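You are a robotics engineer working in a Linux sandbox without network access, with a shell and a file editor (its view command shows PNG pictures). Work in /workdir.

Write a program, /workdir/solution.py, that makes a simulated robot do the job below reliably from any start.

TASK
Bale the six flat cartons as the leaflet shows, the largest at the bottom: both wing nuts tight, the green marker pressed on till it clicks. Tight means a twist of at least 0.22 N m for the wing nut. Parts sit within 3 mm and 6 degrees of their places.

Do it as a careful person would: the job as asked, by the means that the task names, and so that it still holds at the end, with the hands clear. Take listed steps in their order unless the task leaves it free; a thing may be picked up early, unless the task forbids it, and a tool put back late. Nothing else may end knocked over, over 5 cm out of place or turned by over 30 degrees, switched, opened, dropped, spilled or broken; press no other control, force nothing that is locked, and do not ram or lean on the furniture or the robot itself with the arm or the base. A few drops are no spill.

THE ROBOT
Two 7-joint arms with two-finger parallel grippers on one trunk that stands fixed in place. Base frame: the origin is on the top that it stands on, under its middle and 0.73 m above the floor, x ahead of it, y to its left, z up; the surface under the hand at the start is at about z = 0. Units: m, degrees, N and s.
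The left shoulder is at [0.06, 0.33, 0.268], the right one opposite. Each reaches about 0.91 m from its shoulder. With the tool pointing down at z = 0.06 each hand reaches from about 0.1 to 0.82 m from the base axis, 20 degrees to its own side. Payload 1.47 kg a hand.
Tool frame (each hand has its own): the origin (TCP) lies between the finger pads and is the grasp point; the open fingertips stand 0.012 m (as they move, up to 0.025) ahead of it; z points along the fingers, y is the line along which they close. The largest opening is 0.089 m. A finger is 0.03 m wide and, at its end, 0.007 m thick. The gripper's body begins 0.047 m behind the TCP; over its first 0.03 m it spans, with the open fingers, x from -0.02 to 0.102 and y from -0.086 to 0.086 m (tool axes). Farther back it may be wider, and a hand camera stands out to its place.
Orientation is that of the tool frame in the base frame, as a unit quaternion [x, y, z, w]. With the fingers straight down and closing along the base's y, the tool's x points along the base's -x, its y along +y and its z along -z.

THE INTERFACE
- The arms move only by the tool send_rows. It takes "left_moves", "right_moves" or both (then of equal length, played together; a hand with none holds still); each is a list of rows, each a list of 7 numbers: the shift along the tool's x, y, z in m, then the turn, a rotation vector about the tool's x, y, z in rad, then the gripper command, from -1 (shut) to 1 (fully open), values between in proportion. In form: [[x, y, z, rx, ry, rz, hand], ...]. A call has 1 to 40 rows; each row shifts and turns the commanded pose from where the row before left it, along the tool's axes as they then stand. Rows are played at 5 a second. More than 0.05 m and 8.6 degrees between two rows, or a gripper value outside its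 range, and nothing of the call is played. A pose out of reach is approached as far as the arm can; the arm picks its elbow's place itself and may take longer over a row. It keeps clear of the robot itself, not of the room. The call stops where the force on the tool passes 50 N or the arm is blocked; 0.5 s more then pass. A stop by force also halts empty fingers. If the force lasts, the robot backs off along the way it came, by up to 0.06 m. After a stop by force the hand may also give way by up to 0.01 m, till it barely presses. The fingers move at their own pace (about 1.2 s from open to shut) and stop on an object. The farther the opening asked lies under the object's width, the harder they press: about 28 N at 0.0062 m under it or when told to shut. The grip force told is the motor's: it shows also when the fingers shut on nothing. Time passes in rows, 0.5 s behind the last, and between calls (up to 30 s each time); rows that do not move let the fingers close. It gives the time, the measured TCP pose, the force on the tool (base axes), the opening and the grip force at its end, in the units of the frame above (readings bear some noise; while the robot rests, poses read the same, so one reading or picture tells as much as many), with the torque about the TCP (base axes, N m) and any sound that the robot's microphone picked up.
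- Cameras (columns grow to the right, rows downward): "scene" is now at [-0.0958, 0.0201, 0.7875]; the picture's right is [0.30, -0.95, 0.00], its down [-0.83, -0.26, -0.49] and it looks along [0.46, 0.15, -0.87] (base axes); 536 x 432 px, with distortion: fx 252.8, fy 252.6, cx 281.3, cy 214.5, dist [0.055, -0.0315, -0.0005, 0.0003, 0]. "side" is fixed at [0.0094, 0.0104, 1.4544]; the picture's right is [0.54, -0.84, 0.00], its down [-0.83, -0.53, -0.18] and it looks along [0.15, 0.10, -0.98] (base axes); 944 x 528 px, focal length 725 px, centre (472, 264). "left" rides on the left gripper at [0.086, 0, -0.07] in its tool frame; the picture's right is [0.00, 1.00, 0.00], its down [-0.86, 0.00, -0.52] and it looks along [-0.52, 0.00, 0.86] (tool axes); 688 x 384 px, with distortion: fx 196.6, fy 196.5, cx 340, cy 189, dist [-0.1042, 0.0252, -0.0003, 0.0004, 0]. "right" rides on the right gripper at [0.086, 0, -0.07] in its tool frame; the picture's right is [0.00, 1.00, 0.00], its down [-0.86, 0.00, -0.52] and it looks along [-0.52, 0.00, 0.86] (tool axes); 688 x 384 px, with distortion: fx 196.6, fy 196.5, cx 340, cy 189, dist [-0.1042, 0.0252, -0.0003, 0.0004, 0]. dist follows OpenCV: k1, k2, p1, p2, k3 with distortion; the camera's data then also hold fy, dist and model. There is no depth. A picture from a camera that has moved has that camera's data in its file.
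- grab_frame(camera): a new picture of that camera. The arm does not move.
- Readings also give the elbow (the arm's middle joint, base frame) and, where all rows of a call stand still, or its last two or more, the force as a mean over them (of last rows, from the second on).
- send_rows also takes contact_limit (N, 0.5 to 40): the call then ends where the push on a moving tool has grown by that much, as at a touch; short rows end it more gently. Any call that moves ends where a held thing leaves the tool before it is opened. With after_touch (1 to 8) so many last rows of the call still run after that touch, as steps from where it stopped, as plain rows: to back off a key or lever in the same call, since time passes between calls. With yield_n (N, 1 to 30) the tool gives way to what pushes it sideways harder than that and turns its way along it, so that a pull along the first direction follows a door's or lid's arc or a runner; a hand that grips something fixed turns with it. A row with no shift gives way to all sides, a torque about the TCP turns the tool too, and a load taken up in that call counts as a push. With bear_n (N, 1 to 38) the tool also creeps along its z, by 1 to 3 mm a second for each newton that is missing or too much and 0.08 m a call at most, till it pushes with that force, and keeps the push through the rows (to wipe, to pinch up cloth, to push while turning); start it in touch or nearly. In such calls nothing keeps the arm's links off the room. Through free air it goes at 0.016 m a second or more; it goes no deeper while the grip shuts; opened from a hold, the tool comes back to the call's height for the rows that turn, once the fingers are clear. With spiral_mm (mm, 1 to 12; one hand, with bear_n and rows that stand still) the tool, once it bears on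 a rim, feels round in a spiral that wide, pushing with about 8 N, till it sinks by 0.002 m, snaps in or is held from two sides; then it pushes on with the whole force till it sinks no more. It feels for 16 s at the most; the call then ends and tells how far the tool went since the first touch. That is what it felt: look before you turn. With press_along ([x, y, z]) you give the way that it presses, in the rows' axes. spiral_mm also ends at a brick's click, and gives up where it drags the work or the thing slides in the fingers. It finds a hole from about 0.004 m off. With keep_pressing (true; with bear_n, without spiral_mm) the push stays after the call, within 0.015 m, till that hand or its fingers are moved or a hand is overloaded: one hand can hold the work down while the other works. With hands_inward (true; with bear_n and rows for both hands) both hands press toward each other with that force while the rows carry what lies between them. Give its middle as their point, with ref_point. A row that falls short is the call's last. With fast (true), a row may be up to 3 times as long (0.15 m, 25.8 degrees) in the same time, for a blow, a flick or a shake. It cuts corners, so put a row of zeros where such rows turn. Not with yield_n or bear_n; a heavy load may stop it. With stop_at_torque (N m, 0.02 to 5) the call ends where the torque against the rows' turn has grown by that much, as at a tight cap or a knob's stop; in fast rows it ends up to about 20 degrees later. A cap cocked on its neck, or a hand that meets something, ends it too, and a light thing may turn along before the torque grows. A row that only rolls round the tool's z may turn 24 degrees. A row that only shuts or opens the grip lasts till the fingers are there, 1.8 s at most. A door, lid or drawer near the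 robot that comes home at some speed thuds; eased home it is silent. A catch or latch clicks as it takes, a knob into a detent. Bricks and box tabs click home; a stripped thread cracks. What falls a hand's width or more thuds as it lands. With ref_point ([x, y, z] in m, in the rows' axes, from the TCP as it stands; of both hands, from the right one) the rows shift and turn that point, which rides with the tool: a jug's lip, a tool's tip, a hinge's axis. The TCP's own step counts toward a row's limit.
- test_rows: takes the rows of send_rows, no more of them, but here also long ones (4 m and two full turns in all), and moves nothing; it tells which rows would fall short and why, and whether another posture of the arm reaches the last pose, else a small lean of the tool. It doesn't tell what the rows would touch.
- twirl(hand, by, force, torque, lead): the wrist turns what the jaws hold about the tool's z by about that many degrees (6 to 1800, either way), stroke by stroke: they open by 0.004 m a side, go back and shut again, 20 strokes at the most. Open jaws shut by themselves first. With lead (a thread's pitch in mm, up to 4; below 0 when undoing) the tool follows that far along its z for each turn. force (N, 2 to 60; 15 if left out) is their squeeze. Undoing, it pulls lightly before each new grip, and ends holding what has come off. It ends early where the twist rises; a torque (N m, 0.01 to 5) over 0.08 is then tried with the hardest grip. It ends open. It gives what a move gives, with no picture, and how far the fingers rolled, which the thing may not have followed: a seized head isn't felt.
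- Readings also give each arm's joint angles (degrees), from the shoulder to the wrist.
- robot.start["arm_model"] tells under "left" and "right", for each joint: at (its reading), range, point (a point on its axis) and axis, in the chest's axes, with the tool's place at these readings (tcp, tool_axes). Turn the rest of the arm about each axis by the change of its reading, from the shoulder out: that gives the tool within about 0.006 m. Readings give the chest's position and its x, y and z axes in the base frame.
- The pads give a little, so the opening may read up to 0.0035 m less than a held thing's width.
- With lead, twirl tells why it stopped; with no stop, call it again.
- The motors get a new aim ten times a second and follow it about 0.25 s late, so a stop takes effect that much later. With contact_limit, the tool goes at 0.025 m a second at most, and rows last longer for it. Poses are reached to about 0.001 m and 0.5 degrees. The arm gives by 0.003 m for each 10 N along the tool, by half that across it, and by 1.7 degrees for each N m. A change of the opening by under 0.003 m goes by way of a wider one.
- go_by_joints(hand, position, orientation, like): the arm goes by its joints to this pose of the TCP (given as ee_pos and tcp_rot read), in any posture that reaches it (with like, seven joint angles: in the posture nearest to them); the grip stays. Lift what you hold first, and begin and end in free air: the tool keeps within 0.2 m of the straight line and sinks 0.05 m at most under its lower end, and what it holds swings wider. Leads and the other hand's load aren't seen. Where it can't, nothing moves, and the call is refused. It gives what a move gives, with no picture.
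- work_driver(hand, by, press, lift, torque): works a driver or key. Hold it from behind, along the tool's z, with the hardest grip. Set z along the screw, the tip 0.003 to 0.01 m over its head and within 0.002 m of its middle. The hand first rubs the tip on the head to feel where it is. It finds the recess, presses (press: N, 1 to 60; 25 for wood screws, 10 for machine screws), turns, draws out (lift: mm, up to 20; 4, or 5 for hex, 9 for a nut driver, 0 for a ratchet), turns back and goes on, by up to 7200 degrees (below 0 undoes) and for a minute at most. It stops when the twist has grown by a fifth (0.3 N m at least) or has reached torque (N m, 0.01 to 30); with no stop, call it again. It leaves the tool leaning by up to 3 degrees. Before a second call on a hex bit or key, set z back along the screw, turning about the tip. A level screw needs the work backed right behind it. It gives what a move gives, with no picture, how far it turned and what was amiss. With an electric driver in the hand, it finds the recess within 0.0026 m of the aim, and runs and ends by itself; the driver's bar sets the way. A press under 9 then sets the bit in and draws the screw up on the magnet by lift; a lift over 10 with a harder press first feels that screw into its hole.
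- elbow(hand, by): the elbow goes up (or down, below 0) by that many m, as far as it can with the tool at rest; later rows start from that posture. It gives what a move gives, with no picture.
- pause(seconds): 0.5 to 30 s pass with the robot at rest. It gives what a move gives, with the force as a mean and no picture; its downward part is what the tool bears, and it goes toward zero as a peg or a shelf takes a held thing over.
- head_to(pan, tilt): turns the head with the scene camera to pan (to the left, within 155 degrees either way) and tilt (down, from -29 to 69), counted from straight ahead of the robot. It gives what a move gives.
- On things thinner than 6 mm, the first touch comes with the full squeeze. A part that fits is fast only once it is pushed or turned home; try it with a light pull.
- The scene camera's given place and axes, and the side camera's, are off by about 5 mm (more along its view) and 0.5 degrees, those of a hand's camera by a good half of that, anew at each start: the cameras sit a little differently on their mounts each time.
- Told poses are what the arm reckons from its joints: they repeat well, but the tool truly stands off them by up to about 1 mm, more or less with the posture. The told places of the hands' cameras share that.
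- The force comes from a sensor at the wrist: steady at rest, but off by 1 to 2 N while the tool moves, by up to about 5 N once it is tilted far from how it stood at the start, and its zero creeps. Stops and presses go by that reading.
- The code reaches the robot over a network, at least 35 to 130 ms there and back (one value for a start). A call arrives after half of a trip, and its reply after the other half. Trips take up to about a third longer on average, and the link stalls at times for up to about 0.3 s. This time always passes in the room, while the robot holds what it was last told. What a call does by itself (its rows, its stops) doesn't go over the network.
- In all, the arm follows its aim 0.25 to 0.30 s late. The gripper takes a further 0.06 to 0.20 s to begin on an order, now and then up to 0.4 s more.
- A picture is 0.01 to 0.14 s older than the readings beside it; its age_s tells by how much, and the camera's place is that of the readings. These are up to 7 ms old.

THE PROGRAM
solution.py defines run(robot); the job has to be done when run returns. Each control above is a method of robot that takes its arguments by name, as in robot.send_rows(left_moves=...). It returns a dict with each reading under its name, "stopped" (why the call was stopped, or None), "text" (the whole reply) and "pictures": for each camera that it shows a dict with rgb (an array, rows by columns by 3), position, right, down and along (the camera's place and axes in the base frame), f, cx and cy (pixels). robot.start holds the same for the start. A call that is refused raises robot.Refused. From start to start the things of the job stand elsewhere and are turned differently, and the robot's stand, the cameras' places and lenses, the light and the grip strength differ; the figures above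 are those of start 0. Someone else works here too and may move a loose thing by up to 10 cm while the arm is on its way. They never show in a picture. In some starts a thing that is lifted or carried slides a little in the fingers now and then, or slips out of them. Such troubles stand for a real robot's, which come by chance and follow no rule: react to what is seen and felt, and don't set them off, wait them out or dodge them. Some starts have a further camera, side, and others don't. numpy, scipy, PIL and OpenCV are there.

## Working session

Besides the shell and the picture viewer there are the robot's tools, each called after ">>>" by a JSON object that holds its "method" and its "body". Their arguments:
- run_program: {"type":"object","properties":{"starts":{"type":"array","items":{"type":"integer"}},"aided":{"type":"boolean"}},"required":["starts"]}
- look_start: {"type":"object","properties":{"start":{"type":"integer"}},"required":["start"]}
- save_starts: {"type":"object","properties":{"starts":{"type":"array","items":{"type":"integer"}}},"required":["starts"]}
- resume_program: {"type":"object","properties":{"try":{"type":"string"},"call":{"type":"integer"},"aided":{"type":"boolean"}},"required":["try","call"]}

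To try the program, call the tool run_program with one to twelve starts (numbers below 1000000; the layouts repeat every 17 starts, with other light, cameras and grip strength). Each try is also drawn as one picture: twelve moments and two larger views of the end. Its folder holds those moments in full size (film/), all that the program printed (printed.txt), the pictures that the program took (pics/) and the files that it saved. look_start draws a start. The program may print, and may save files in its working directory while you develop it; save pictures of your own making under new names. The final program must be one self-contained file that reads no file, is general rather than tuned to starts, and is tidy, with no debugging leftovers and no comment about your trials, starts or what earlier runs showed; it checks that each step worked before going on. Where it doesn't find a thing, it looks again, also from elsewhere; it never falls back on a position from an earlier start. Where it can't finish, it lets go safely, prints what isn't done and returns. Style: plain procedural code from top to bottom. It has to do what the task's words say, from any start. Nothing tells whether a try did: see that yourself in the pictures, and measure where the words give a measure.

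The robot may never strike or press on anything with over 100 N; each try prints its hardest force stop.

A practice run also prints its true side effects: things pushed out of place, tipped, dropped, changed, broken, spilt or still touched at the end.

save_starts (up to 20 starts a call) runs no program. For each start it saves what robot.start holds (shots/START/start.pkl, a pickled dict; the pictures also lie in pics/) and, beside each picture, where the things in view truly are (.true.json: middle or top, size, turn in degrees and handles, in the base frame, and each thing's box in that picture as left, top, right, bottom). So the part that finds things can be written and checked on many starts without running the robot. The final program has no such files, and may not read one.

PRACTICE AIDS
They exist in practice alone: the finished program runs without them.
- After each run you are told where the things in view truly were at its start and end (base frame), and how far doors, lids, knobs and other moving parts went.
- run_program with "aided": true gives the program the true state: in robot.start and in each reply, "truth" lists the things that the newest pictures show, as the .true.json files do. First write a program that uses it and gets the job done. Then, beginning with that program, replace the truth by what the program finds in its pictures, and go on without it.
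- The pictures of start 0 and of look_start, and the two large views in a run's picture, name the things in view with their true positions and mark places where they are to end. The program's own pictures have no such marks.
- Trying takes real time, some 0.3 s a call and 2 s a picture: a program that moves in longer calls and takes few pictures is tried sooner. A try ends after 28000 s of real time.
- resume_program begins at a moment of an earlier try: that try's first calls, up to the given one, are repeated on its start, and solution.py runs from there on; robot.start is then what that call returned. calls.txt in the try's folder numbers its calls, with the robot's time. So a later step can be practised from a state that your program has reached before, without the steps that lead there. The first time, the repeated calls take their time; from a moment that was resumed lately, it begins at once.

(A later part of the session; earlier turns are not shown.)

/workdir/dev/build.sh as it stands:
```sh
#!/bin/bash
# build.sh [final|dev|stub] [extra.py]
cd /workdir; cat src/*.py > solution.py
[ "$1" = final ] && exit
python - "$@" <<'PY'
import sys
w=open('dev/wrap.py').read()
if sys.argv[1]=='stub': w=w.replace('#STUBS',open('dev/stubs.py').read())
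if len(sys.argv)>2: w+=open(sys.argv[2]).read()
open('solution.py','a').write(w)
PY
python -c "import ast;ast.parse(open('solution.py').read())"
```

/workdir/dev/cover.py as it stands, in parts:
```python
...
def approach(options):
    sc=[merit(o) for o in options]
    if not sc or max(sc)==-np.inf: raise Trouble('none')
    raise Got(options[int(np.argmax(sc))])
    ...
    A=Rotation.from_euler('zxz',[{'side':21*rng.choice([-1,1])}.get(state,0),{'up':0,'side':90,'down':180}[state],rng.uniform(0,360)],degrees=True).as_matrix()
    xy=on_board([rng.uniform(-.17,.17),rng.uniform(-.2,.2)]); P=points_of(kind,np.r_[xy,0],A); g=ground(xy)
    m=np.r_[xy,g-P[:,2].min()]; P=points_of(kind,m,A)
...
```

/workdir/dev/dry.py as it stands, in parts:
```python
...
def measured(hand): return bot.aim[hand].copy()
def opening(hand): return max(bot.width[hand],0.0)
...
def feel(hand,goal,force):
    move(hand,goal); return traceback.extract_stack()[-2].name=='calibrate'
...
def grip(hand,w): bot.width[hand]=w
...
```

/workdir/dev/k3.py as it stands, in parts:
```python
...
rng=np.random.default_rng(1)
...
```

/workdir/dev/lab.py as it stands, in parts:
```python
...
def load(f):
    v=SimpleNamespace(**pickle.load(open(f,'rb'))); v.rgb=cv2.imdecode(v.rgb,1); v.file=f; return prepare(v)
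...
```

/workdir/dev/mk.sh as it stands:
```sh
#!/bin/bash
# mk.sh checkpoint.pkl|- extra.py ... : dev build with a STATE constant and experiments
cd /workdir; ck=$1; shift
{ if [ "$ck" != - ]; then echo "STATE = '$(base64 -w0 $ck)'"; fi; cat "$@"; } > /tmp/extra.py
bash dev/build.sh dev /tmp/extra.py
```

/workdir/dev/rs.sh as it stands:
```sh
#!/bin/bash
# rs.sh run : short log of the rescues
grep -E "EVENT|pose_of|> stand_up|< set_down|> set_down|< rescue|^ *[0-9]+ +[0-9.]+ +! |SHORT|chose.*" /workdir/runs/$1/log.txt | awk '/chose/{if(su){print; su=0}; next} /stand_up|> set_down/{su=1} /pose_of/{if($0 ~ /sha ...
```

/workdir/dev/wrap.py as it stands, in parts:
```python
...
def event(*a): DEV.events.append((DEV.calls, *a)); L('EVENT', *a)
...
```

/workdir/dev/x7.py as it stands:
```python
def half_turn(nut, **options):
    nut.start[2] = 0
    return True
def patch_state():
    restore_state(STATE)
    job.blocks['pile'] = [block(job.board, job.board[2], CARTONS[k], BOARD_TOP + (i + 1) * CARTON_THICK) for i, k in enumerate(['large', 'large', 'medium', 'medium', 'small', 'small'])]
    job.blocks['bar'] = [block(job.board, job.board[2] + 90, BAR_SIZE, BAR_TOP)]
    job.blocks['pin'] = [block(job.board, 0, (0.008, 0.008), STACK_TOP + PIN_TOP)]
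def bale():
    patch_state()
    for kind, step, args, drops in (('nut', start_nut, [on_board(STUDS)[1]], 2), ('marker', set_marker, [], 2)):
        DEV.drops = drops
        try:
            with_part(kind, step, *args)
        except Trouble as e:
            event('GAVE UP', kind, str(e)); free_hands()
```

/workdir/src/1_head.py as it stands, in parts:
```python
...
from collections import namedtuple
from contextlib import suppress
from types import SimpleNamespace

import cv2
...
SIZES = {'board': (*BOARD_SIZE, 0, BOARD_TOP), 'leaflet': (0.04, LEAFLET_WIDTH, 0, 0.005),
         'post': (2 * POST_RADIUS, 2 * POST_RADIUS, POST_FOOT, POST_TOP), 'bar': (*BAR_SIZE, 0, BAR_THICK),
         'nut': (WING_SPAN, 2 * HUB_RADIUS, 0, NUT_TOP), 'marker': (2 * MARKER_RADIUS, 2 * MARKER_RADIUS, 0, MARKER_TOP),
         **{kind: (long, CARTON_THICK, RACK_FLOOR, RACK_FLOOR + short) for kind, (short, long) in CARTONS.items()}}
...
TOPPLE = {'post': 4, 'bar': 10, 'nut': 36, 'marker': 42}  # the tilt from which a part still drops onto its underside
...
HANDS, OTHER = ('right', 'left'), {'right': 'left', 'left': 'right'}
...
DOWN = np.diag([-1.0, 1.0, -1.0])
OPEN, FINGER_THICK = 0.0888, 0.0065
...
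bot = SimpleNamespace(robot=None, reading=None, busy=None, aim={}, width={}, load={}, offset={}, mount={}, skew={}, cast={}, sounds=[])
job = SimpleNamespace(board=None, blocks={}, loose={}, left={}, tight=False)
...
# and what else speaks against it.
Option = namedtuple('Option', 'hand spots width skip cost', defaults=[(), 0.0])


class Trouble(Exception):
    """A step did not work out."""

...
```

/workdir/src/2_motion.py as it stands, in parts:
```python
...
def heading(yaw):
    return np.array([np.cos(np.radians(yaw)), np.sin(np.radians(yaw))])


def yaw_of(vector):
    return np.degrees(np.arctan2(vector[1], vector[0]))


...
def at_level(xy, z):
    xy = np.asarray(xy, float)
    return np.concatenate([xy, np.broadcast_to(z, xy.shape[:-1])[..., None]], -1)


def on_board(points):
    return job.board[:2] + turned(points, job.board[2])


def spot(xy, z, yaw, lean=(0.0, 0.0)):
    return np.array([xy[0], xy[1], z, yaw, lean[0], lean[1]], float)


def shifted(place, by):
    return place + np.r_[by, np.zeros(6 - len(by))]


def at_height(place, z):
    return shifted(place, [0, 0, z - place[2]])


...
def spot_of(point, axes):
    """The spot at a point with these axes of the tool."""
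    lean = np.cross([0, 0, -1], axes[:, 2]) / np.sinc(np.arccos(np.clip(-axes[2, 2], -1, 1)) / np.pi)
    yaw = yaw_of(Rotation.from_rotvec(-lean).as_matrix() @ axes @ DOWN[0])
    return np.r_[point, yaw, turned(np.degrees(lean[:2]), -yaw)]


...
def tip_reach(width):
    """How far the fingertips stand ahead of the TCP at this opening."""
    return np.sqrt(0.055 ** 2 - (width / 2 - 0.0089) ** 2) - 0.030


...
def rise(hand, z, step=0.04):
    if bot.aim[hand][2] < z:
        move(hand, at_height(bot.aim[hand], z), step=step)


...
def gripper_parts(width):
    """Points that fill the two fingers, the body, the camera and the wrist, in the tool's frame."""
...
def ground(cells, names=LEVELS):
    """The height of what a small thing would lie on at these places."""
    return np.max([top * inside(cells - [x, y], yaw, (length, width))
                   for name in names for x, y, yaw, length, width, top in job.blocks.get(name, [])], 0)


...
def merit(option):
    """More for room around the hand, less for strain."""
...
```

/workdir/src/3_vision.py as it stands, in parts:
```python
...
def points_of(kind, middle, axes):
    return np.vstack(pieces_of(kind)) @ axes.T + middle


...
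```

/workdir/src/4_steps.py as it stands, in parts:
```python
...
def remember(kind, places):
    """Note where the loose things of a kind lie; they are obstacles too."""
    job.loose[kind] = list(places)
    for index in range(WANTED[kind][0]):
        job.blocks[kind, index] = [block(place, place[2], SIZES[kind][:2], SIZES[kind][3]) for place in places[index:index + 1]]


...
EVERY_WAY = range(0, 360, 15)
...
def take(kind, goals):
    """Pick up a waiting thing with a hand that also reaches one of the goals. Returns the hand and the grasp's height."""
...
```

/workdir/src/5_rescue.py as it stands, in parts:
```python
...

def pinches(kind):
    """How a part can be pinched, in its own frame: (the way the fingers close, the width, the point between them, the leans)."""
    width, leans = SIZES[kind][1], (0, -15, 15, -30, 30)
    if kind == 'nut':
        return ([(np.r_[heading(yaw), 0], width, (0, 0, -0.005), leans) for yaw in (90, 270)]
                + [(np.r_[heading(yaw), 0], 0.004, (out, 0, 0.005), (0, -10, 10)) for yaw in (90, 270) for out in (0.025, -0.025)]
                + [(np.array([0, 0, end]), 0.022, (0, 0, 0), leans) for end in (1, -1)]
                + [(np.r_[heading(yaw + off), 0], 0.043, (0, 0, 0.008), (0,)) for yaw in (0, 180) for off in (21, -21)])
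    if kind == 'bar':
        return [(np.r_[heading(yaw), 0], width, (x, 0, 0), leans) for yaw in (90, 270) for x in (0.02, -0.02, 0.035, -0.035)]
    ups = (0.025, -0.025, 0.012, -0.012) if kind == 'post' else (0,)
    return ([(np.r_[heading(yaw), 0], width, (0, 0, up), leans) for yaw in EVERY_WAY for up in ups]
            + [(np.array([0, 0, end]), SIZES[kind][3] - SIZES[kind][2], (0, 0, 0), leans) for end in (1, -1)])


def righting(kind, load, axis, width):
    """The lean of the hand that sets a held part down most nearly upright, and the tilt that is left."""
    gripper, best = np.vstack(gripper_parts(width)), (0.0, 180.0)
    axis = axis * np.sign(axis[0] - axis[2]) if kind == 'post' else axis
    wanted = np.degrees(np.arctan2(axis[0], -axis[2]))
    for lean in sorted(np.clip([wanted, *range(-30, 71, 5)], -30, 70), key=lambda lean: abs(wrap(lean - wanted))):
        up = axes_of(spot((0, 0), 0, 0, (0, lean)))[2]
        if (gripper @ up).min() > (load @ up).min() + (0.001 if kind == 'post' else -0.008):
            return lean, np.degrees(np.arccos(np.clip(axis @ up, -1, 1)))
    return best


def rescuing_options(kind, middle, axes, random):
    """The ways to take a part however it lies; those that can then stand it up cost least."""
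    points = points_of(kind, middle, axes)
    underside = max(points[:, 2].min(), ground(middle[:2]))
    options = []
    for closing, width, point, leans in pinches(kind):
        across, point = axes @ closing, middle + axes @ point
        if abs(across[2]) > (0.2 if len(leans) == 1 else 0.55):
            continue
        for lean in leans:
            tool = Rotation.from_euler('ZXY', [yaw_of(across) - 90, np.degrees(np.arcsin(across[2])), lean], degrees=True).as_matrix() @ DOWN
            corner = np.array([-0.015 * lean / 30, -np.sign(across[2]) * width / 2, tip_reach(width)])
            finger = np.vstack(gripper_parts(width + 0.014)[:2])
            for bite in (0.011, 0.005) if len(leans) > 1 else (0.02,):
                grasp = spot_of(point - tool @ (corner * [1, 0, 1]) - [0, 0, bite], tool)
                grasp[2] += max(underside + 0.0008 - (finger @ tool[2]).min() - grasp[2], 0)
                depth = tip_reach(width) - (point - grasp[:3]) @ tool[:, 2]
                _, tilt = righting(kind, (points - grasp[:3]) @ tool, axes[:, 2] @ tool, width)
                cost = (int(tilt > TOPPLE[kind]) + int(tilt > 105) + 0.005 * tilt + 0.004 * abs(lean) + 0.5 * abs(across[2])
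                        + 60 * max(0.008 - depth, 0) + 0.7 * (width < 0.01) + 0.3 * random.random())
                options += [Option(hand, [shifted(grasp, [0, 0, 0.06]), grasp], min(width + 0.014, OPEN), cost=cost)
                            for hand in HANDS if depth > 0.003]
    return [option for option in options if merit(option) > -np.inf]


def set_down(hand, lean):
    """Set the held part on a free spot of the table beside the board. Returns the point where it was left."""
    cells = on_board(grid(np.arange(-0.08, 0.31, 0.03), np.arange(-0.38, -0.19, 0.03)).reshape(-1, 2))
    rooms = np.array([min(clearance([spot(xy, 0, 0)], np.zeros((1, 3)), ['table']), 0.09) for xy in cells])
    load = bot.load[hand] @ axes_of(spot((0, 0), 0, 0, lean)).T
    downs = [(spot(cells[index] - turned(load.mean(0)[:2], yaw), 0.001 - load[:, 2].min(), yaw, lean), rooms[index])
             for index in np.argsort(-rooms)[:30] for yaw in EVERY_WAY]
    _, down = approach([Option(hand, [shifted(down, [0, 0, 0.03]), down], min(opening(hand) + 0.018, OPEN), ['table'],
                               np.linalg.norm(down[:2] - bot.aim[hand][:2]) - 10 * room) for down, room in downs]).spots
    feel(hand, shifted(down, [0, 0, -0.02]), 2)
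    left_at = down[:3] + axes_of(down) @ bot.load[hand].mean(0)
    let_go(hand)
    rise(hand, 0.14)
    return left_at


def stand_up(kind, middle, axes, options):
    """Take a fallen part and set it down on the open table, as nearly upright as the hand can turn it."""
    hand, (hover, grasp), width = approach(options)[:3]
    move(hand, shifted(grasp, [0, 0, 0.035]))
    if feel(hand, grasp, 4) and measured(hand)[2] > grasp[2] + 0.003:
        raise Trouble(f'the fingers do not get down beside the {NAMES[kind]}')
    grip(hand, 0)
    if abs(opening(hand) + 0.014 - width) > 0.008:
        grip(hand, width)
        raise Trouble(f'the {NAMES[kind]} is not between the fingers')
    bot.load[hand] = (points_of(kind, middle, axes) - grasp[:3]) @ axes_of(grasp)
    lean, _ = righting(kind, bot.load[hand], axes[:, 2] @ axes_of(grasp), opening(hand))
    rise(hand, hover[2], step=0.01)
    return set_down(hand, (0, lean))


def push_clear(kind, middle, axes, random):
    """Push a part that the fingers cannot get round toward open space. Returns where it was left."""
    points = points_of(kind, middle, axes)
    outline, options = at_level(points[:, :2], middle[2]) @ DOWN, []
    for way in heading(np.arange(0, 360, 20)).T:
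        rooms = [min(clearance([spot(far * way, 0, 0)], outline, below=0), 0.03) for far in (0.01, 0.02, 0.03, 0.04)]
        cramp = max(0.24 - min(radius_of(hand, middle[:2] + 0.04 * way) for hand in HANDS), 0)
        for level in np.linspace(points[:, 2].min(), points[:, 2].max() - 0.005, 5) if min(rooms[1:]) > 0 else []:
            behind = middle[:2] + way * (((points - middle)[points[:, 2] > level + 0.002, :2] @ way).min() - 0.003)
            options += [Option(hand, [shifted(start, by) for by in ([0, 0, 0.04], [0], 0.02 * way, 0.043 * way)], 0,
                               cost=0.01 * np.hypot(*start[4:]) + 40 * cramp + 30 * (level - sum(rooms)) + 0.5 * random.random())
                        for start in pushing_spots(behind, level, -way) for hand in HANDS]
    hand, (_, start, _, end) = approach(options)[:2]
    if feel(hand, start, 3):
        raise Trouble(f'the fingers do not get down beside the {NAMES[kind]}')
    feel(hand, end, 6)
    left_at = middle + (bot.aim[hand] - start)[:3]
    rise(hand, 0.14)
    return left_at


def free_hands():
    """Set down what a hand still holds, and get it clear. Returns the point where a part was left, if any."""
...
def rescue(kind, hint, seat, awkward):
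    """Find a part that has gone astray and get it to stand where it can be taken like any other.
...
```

```bash
cd /workdir && python - <<'E'
s=open('src/5_rescue.py').read()
a=s.index('def pinches'); b=s.index('def righting')
s=s[:a]+'''def pinches(kind, axes):
    """The ways to pinch a part that lies with these axes."""
    length, width, foot, top = SIZES[kind]
    lengthwise, across, up = axes.T
    if kind == 'bar':
        return [Pinch(across, width, along * lengthwise) for along in (0.02, -0.02, 0.035, -0.035)]
    level = np.r_[heading(yaw_of(up) + 90), 0]
    if kind == 'nut':
        ways = [Pinch(across, width, -0.005 * up), Pinch(up, top - 0.001, np.zeros(3))]
        ways += [Pinch(across, 0.004, 0.005 * up + out * lengthwise, (0, -10, 10)) for out in (0.025, -0.025)]
        # On its side, it is pinched between its upper wing and its hub, over the lower wing.
        upper = level * np.sign(level @ lengthwise * lengthwise[2])
        return ways + [Pinch(level, 0.032, 0.0055 * upper, (0, -8, 8), (0.004,))] * int(abs(up[2]) < 0.4)
    sides = [level] if abs(up[2]) < 0.7 else [np.r_[heading(yaw), 0] for yaw in range(0, 180, 15)]
    return ([Pinch(side, width, along * up) for side in sides for along in ((0.025, -0.025, 0.012, -0.012) if kind == 'post' else (0,))]
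            + [Pinch(up, top - foot, np.zeros(3))])


'''+s[b:]
a=s.index('def rescuing_options'); b=s.index('def set_down')
s=s[:a]+'''def rescuing_options(kind, middle, axes, random):
    """The ways to take a part however it lies; those that can then stand it up cost least."""
    points = points_of(kind, middle, axes)
    underside = max(points[:, 2].min(), ground(middle[:2]))
    options = []
    for closing, width, offset, leans, bites in pinches(kind, axes):
        point, fingers = middle + offset, np.vstack(gripper_parts(width + 0.014)[:2])
        for across, lean, bite in product((closing, -closing), leans, bites) if abs(closing[2]) < 0.55 else []:
            tool = Rotation.from_euler('ZXY', [yaw_of(across) - 90, np.degrees(np.arcsin(across[2])), lean], degrees=True).as_matrix() @ DOWN
            grasp = spot_of(point - tool @ [-0.015 * lean / 30, 0, tip_reach(width)] - [0, 0, bite], tool)
            grasp[2] = max(grasp[2], underside + 0.0008 - (fingers @ tool[2]).min())
            depth = tip_reach(width) - (point - grasp[:3]) @ tool[:, 2]
            _, tilt = righting(kind, (points - grasp[:3]) @ tool, axes[:, 2] @ tool, width)
            cost = (int(tilt > TOPPLE[kind]) + int(tilt > 105) + 0.005 * tilt + 0.004 * abs(lean) + 0.5 * abs(across[2])
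                    + 60 * max(0.008 - depth, 0) + 0.7 * (width < 0.01) + 0.3 * random.random())
            options += [Option(hand, [shifted(grasp, [0, 0, 0.06]), grasp], min(width + 0.014, OPEN), cost=cost)
                        for hand in HANDS if depth > 0.002]
    return [option for option in options if merit(option) > -np.inf]


'''+s[b:]
s=s.replace("    if abs(opening(hand) + 0.014 - width) > 0.008:","    if not max(width - 0.029, 0.002) < opening(hand) < width - 0.007:")
s=s.replace("    if feel(hand, start, 3):\n","    if feel(hand, start, 3) and measured(hand)[2] > start[2] + 0.003:\n")
s=s.replace("    feel(hand, end, 6)\n","    feel(hand, at_height(end, bot.aim[hand][2]), 6)\n")
open('src/5_rescue.py','w').write(s)
s=open('src/1_head.py').read()
s=s.replace("from contextlib import suppress\n","from contextlib import suppress\nfrom itertools import product\n")
s=s.replace('''defaults=[(), 0.0])
''','''defaults=[(), 0.0])
# A way to pinch a fallen part: the line along which the fingers close, the part's width there, the offset from its middle,
# the leans of the hand, and how far the fingertips may go below that point.
Pinch = namedtuple('Pinch', 'closing width offset leans bites', defaults=[(0, -15, 15, -30, 30), (0.011, 0.005)])
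''')
open('src/1_head.py','w').write(s)
E
python dev/cover.py nut 30 > /tmp/c1.txt & (python dev/cover.py post 10; python dev/cover.py marker 10) > /tmp/c2.txt; wait; grep -E "side|\{" /tmp/c1.txt; cat /tmp/c2.txt
cat > dev/x8.py <<'E'
def attempt(*a):
    try: rescue(*a)
    except Trouble as e: event('GAVE UP', str(e)); free_hands()
def bale():
    patch_state()
    remember('nut', job.loose['nut'][:1])
    for lean, xy in (((50, 0), [0.42, -0.06]), ((-50, 20), [0.43, -0.05])):
        hand, drop = take('nut', [spot(job.board, 0.15, y) for y in EVERY_WAY]); rise(hand, drop + 0.03)
        o = approach([Option(hand, [spot(xy, 0.08, y, lean)], opening(hand)) for y in EVERY_WAY])
        bot.load.clear(); grip(hand, 0.05); rise(hand, 0.16)
        attempt('nut', at_level(xy, 0.01), None, False)
TRIES = 4
E
bash dev/mk.sh runs/033_start29/ck/0445_nut.pkl dev/x7.py dev/x8.py
```

```text
side [0.163 0.036 0.01 ] grasp lean [0. 0.] w 0.046 -> 70 tilt 20 0.1s
side [-0.047 -0.068  0.071] grasp lean [0. 8.] w 0.046 -> 70 tilt 28 0.1s
side [0.156 0.087 0.01 ] draw [0.007 0.042] lean [20.  0.] z 0.008 0.8s
side [-0.102  0.188  0.01 ] draw [0.021 0.037] lean [-20.   0.] z 0.016 0.9s
side [0.145 0.171 0.01 ] grasp lean [-0.  0.] w 0.036 -> -30 tilt 90 0.1s
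side [0.08  0.199 0.01 ] draw [0.043 0.   ] lean [20.  0.] z 0.009 1.4s
side [0.164 0.148 0.01 ] NONE  1.3s
side [-0.15   0.154  0.01 ] NONE  0.5s
side [-0.146  0.143  0.01 ] NONE  0.6s
{'grasp': 22, 'draw': 3, 'NONE': 5}
side [-0.156 -0.194  0.008] grasp lean [ -0. -30.] w 0.030 -> 60 tilt 0 0.7s
side [ 0.013 -0.023  0.028] grasp lean [ -0. -30.] w 0.030 -> 60 tilt 0 0.8s
side [ 0.083 -0.129  0.028] grasp lean [ -0. -30.] w 0.030 -> 60 tilt 0 0.8s
side [ 0.086 -0.024  0.028] grasp lean [  0. -30.] w 0.030 -> 60 tilt 0 0.6s
side [-0.049  0.011  0.028] grasp lean [ -0. -30.] w 0.030 -> 60 tilt 0 0.5s
side [ 0.039 -0.07   0.028] grasp lean [  0. -30.] w 0.030 -> 60 tilt 0 0.8s
side [-0.077  0.175  0.008] NONE  0.8s
side [-0.103 -0.092  0.028] grasp lean [  0. -30.] w 0.030 -> 60 tilt 0 0.6s
side [-0.09  -0.131  0.028] grasp lean [ -0. -30.] w 0.030 -> 60 tilt 0 0.7s
side [-0.031 -0.026  0.028] grasp lean [  0. -30.] w 0.030 -> 60 tilt 0 0.8s
{'grasp': 9, 'NONE': 1}
down [-0.156 -0.194  0.009] grasp lean [  0. -15.] w 0.042 -> 65 tilt 100 1.6s
down [0.052 0.166 0.009] grasp lean [0. 0.] w 0.042 -> 70 tilt 110 0.7s
up [-0.054 -0.079  0.07 ] grasp lean [0. 0.] w 0.042 -> 0 tilt 0 1.3s
down [ 0.163 -0.032  0.009] grasp lean [0. 0.] w 0.042 -> 70 tilt 110 1.0s
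up [ 0.063 -0.053  0.07 ] grasp lean [0. 0.] w 0.042 -> 0 tilt 0 1.0s
side [ 0.014 -0.171  0.014] grasp lean [-0. 30.] w 0.032 -> -30 tilt 90 0.1s
down [0.04  0.038 0.07 ] grasp lean [  0. -15.] w 0.042 -> 65 tilt 100 0.8s
down [-0.138 -0.123  0.009] grasp lean [ -0. -15.] w 0.042 -> 65 tilt 100 1.0s
up [-0.033  0.074  0.07 ] grasp lean [ -0. -15.] w 0.042 -> -15 tilt 0 0.6s
side [-0.064 -0.173  0.014] grasp lean [0. 0.] w 0.032 -> 65 tilt 90 0.2s
{'grasp': 10}
```

```bash
cd /workdir && python - <<'E'
s=open('src/5_rescue.py').read()
s=s.replace("""    sides = [level] if abs(up[2]) < 0.7 else [np.r_[heading(yaw), 0] for yaw in range(0, 180, 15)]
""","""    sides = heading(np.arange(0, 180, 15)).T @ [level, np.cross(up, level)]
""")
open('src/5_rescue.py','w').write(s)
w=open('dev/cover.py').read()
w=w.replace("    xy=on_board([rng.uniform(-.17,.17),rng.uniform(-.2,.2)]);","    if len(sys.argv)>4: A=Rotation.from_euler('zxz',[0,90,rng.normal(90,8)],degrees=True).as_matrix()\n    xy=on_board([rng.uniform(-.17,.17),rng.uniform(-.2,.2)] if len(sys.argv)<5 else [rng.uniform(-.1,.1),rng.uniform(.153,.18)]);")
open('dev/cover.py','w').write(w)
E
python dev/cover.py post 14 0 channel; bash dev/mk.sh runs/033_start29/ck/0445_nut.pkl dev/x7.py dev/x8.py; ls runs/033_start40/film | head -20
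```

```text
side [-0.097  0.175  0.008] NONE  0.8s
side [-0.078  0.167  0.008] NONE  0.8s
side [-0.035  0.162  0.008] draw [-0.043  0.   ] lean [0. 0.] z 0.001 1.0s
side [0.021 0.164 0.008] grasp lean [-0. -0.] w 0.089 -> 0 tilt 180 0.4s
side [-0.08   0.168  0.008] NONE  0.9s
side [-0.072  0.158  0.008] NONE  0.9s
side [0.06  0.176 0.008] draw [-0.04  -0.015] lean [  0. -20.] z 0.008 1.4s
side [0.096 0.162 0.008] grasp lean [ -0. -15.] w 0.089 -> 0 tilt 180 0.3s
side [0.095 0.164 0.008] grasp lean [-0.  0.] w 0.089 -> 0 tilt 180 0.3s
side [0.1   0.166 0.008] grasp lean [-0.  0.] w 0.089 -> 0 tilt 180 0.3s
side [-0.074  0.159  0.008] NONE  0.9s
side [-0.05   0.176  0.008] NONE  0.9s
side [-0.012  0.16   0.008] NONE  1.1s
side [0.011 0.162 0.008] draw [-0.043  0.   ] lean [20.  0.] z 0.000 1.1s
{'NONE': 7, 'draw': 3, 'grasp': 4}
00_0s.png
01_12s.png
02_26s.png
03_47s.png
04_57s.png
05_68s.png
06_80s.png
07_95s.png
08_106s.png
09_125s.png
10_165s.png
11_173s.png
```

>>> {"method": "resume_program", "body": {"try": "033_start29", "call": 445, "aided": true}}

```text
start 29: the program ran to its end; ended at 976 s after 106 calls; force stops 0; side effects: none; picture: runs/039_start29/film.png
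truly, at the start (base frame, m): guide post middle [0.221, -0.061, 0.043], turned 90.0 degrees; guide post middle [0.269, -0.061, 0.043], turned 90.0 degrees; guide post middle [0.221, -0.109, 0.043], turned 90.0 degrees; guide post middle [0.269, -0.109, 0.043], turned 90.0 degrees; large flat carton middle [0.315, 0.572, 0.098], turned 0.0 degrees; large flat carton middle [0.315, 0.504, 0.098], turned 0.0 degrees; medium flat carton middle [0.315, 0.542, 0.086], turned 0.0 degrees; medium flat carton middle [0.315, 0.44, 0.086], turned 0.0 degrees; small flat carton middle [0.315, 0.474, 0.073], turned 0.0 degrees; small flat carton middle [0.315, 0.406, 0.073], turned 0.0 degrees; press bar middle [0.108, 0.113, 0.014], turned -96.0 degrees; wing nut middle [0.404, -0.077, 0.012], turned 10.0 degrees; wing nut middle [0.302, -0.18, 0.012], turned 45.0 degrees; bale marker middle [0.602, -0.091, 0.009], turned 88.0 degrees; leaflet middle [0.601, 0.224, 0.133], turned -90.0 degrees
truly, at the end (base frame, m): guide post middle [0.214, 0.26, 0.043], turned -79.0 degrees; guide post middle [0.214, 0.14, 0.043], turned 146.0 degrees; guide post middle [0.416, 0.14, 0.043], turned -90.0 degrees; guide post middle [0.417, 0.26, 0.043], turned -75.0 degrees; large flat carton middle [0.313, 0.2, 0.023], turned -90.0 degrees; large flat carton middle [0.315, 0.2, 0.03], turned -90.0 degrees; medium flat carton middle [0.314, 0.2, 0.037], turned -90.0 degrees; medium flat carton middle [0.314, 0.2, 0.044], turned -90.0 degrees; small flat carton middle [0.314, 0.201, 0.051], turned -90.0 degrees; small flat carton middle [0.315, 0.201, 0.058], turned -90.0 degrees; press bar middle [0.315, 0.201, 0.075], turned -90.0 degrees; wing nut middle [0.42, -0.058, 0.012],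 turned -161.0 degrees; wing nut middle [0.302, -0.18, 0.012], turned 45.0 degrees; bale marker middle [0.602, -0.091, 0.009], turned 88.0 degrees; green return box left side middle [0.22, -0.582, 0.002], turned to -0.0 degrees (shut 90.0, open 0.0); green return box left back ear middle [0.22, -0.494, 0.002], turned to 0.0 degrees (shut 90.0, open 0.0)
truly, parts that move: green return box lid flap turns from 90 (shut) to 0 (open) degrees: -0 at the start, -0 to -0 on the way, -0 at the end; green return box right lid wing turns from 90 (shut) to 0 (open) degrees: 0 at the start, 0 to 0 on the way, 0 at the end; green return box left side turns from 90 (shut) to 0 (open) degrees: -0 at the start, -0 to -0 on the way, -0 at the end; green return box left back ear turns from 90 (shut) to 0 (open) degrees: 0 at the start, 0 to 0 on the way, 0 at the end
The bale is done.
calls 106 cpu 9 events []
```

```bash
cd /workdir && ls src dev runs | head -150 && wc -l src/*.py
```

```text
dev:
a1.py
a2.py
a3.py
a4.py
build.sh
cal0.npy
cover.py
dry.py
e1.py
e10.py
e11.py
e12.py
e13.py
e14.py
e15.py
e16.py
e17.py
e18.py
e2.py
e3.py
e4.py
e5.py
e6.py
e7.py
e8.py
e9.py
geo.py
inject.py
k2.py
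k3.py
kin.py
lab.py
lg.sh
lib0.py
lib1.py
mk.sh
mont.py
quick.py
rs.sh
sight.pkl
stray.py
stubs.py
summ.py
t1.py
t10.py
t11.py
t12.py
t13.py
t14.py
t15.py
t2.py
t3.py
t4.py
t5.py
t6.py
t7.py
t8.py
t9.py
v1.py
v10.py
v11.py
v2.py
v3.py
v4.py
v5.py
v6.py
v7.py
v8.py
v9.py
wrap.py
x1.py
x2.py
x3.py
x4.py
x5.py
x6.py
x7.py
x8.py

runs:
002_start0
003_start0
004_start0
005_start0
006_start0
007_start0
008_start0
009_start0
010_start0
011_start0
012_start0
013_start0
014_start0
015_start0
016_start0
017_start0
018_start0
019_start0
020_start0
021_start0
022_start1
023_start1
024_start1
025_start11
025_start2
025_start6
026_start17
026_start18
026_start19
026_start20
026_start21
026_start22
026_start23
026_start24
026_start25
026_start26
026_start27
026_start28
027_start28
028_start28
029_start0
029_start1
030_start1
030_start3
030_start4
031_start0
031_start1
031_start2
031_start5
031_start7
031_start8
032_start29
032_start30
032_start31
032_start32
033_start29
033_start37
033_start40
034_start29
035_start29
036_start29
037_start29
038_start29
039_start29

src:
1_head.py
2_motion.py
3_vision.py
   87 src/1_head.py
  350 src/2_motion.py
  394 src/3_vision.py
  400 src/4_steps.py
  260 src/5_rescue.py
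 1491 total
```

```bash
cd /workdir && bash dev/rs.sh 039_start29 | tail -60
```

```text
 24 835.6 pose_of nut -> [ 0.4262 -0.1128 0.0105] tilt 89 axis -75 xyaw 15 share 0.56 truth ([0.425, -0.113, 0.009], 15.0, 90) [1.2 0.2 1.5] 0.7s
 24 835.6 > stand_up nut [ 0.4262 -0.1128 0.0105]
 27 844.6 chose right [ 0.4207 -0.1137 0.0314 105.346 -0. -8. ] 0.046 room 0.0063 strain 0.72
 31 851.4 > set_down right (0, (65.0))
 34 860.9 chose right [ 0.4333 -0.0995 0.0202 315. 0. 65. ] 0.046 room 0.0525 strain 0.93
 38 866.4 < set_down [ 0.4158 -0.0898 0.0116]
 50 885.2 pose_of nut -> [ 0.4209 -0.085 0.0144] tilt 4 axis -78 xyaw -158 share 0.54 truth ([0.42, -0.085, 0.012], -157.0, 0) [0.9 0. 2.4] 0.7s
 75 923.5 pose_of nut -> [ 0.3968 -0.0169 0.0118] tilt 90 axis 162 xyaw -108 share 0.58 truth ([0.396, -0.017, 0.009], -109.0, 90) [0.8 0.1 2.8] 0.8s
 75 923.5 > stand_up nut [ 0.3968 -0.0169 0.0118]
 78 928.8 chose right [ 0.3991 -0.0118 0.0326 -18.1777 0. -8. ] 0.046 room 0.0076 strain 0.71
 82 935.6 > set_down right (0, (65.0))
 85 941.1 chose right [ 0.4332 -0.0694 0.0203 315. 0. 65. ] 0.0464 room 0.0327 strain 0.92
 89 946.6 < set_down [ 0.4158 -0.0598 0.0117]
 102 966.9 pose_of nut -> [ 0.4204 -0.0577 0.0155] tilt 4 axis -97 xyaw -161 share 0.54 truth ([0.42, -0.058, 0.012], -161.0, 0) [0.4 0.3 3.5] 0.8s
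```

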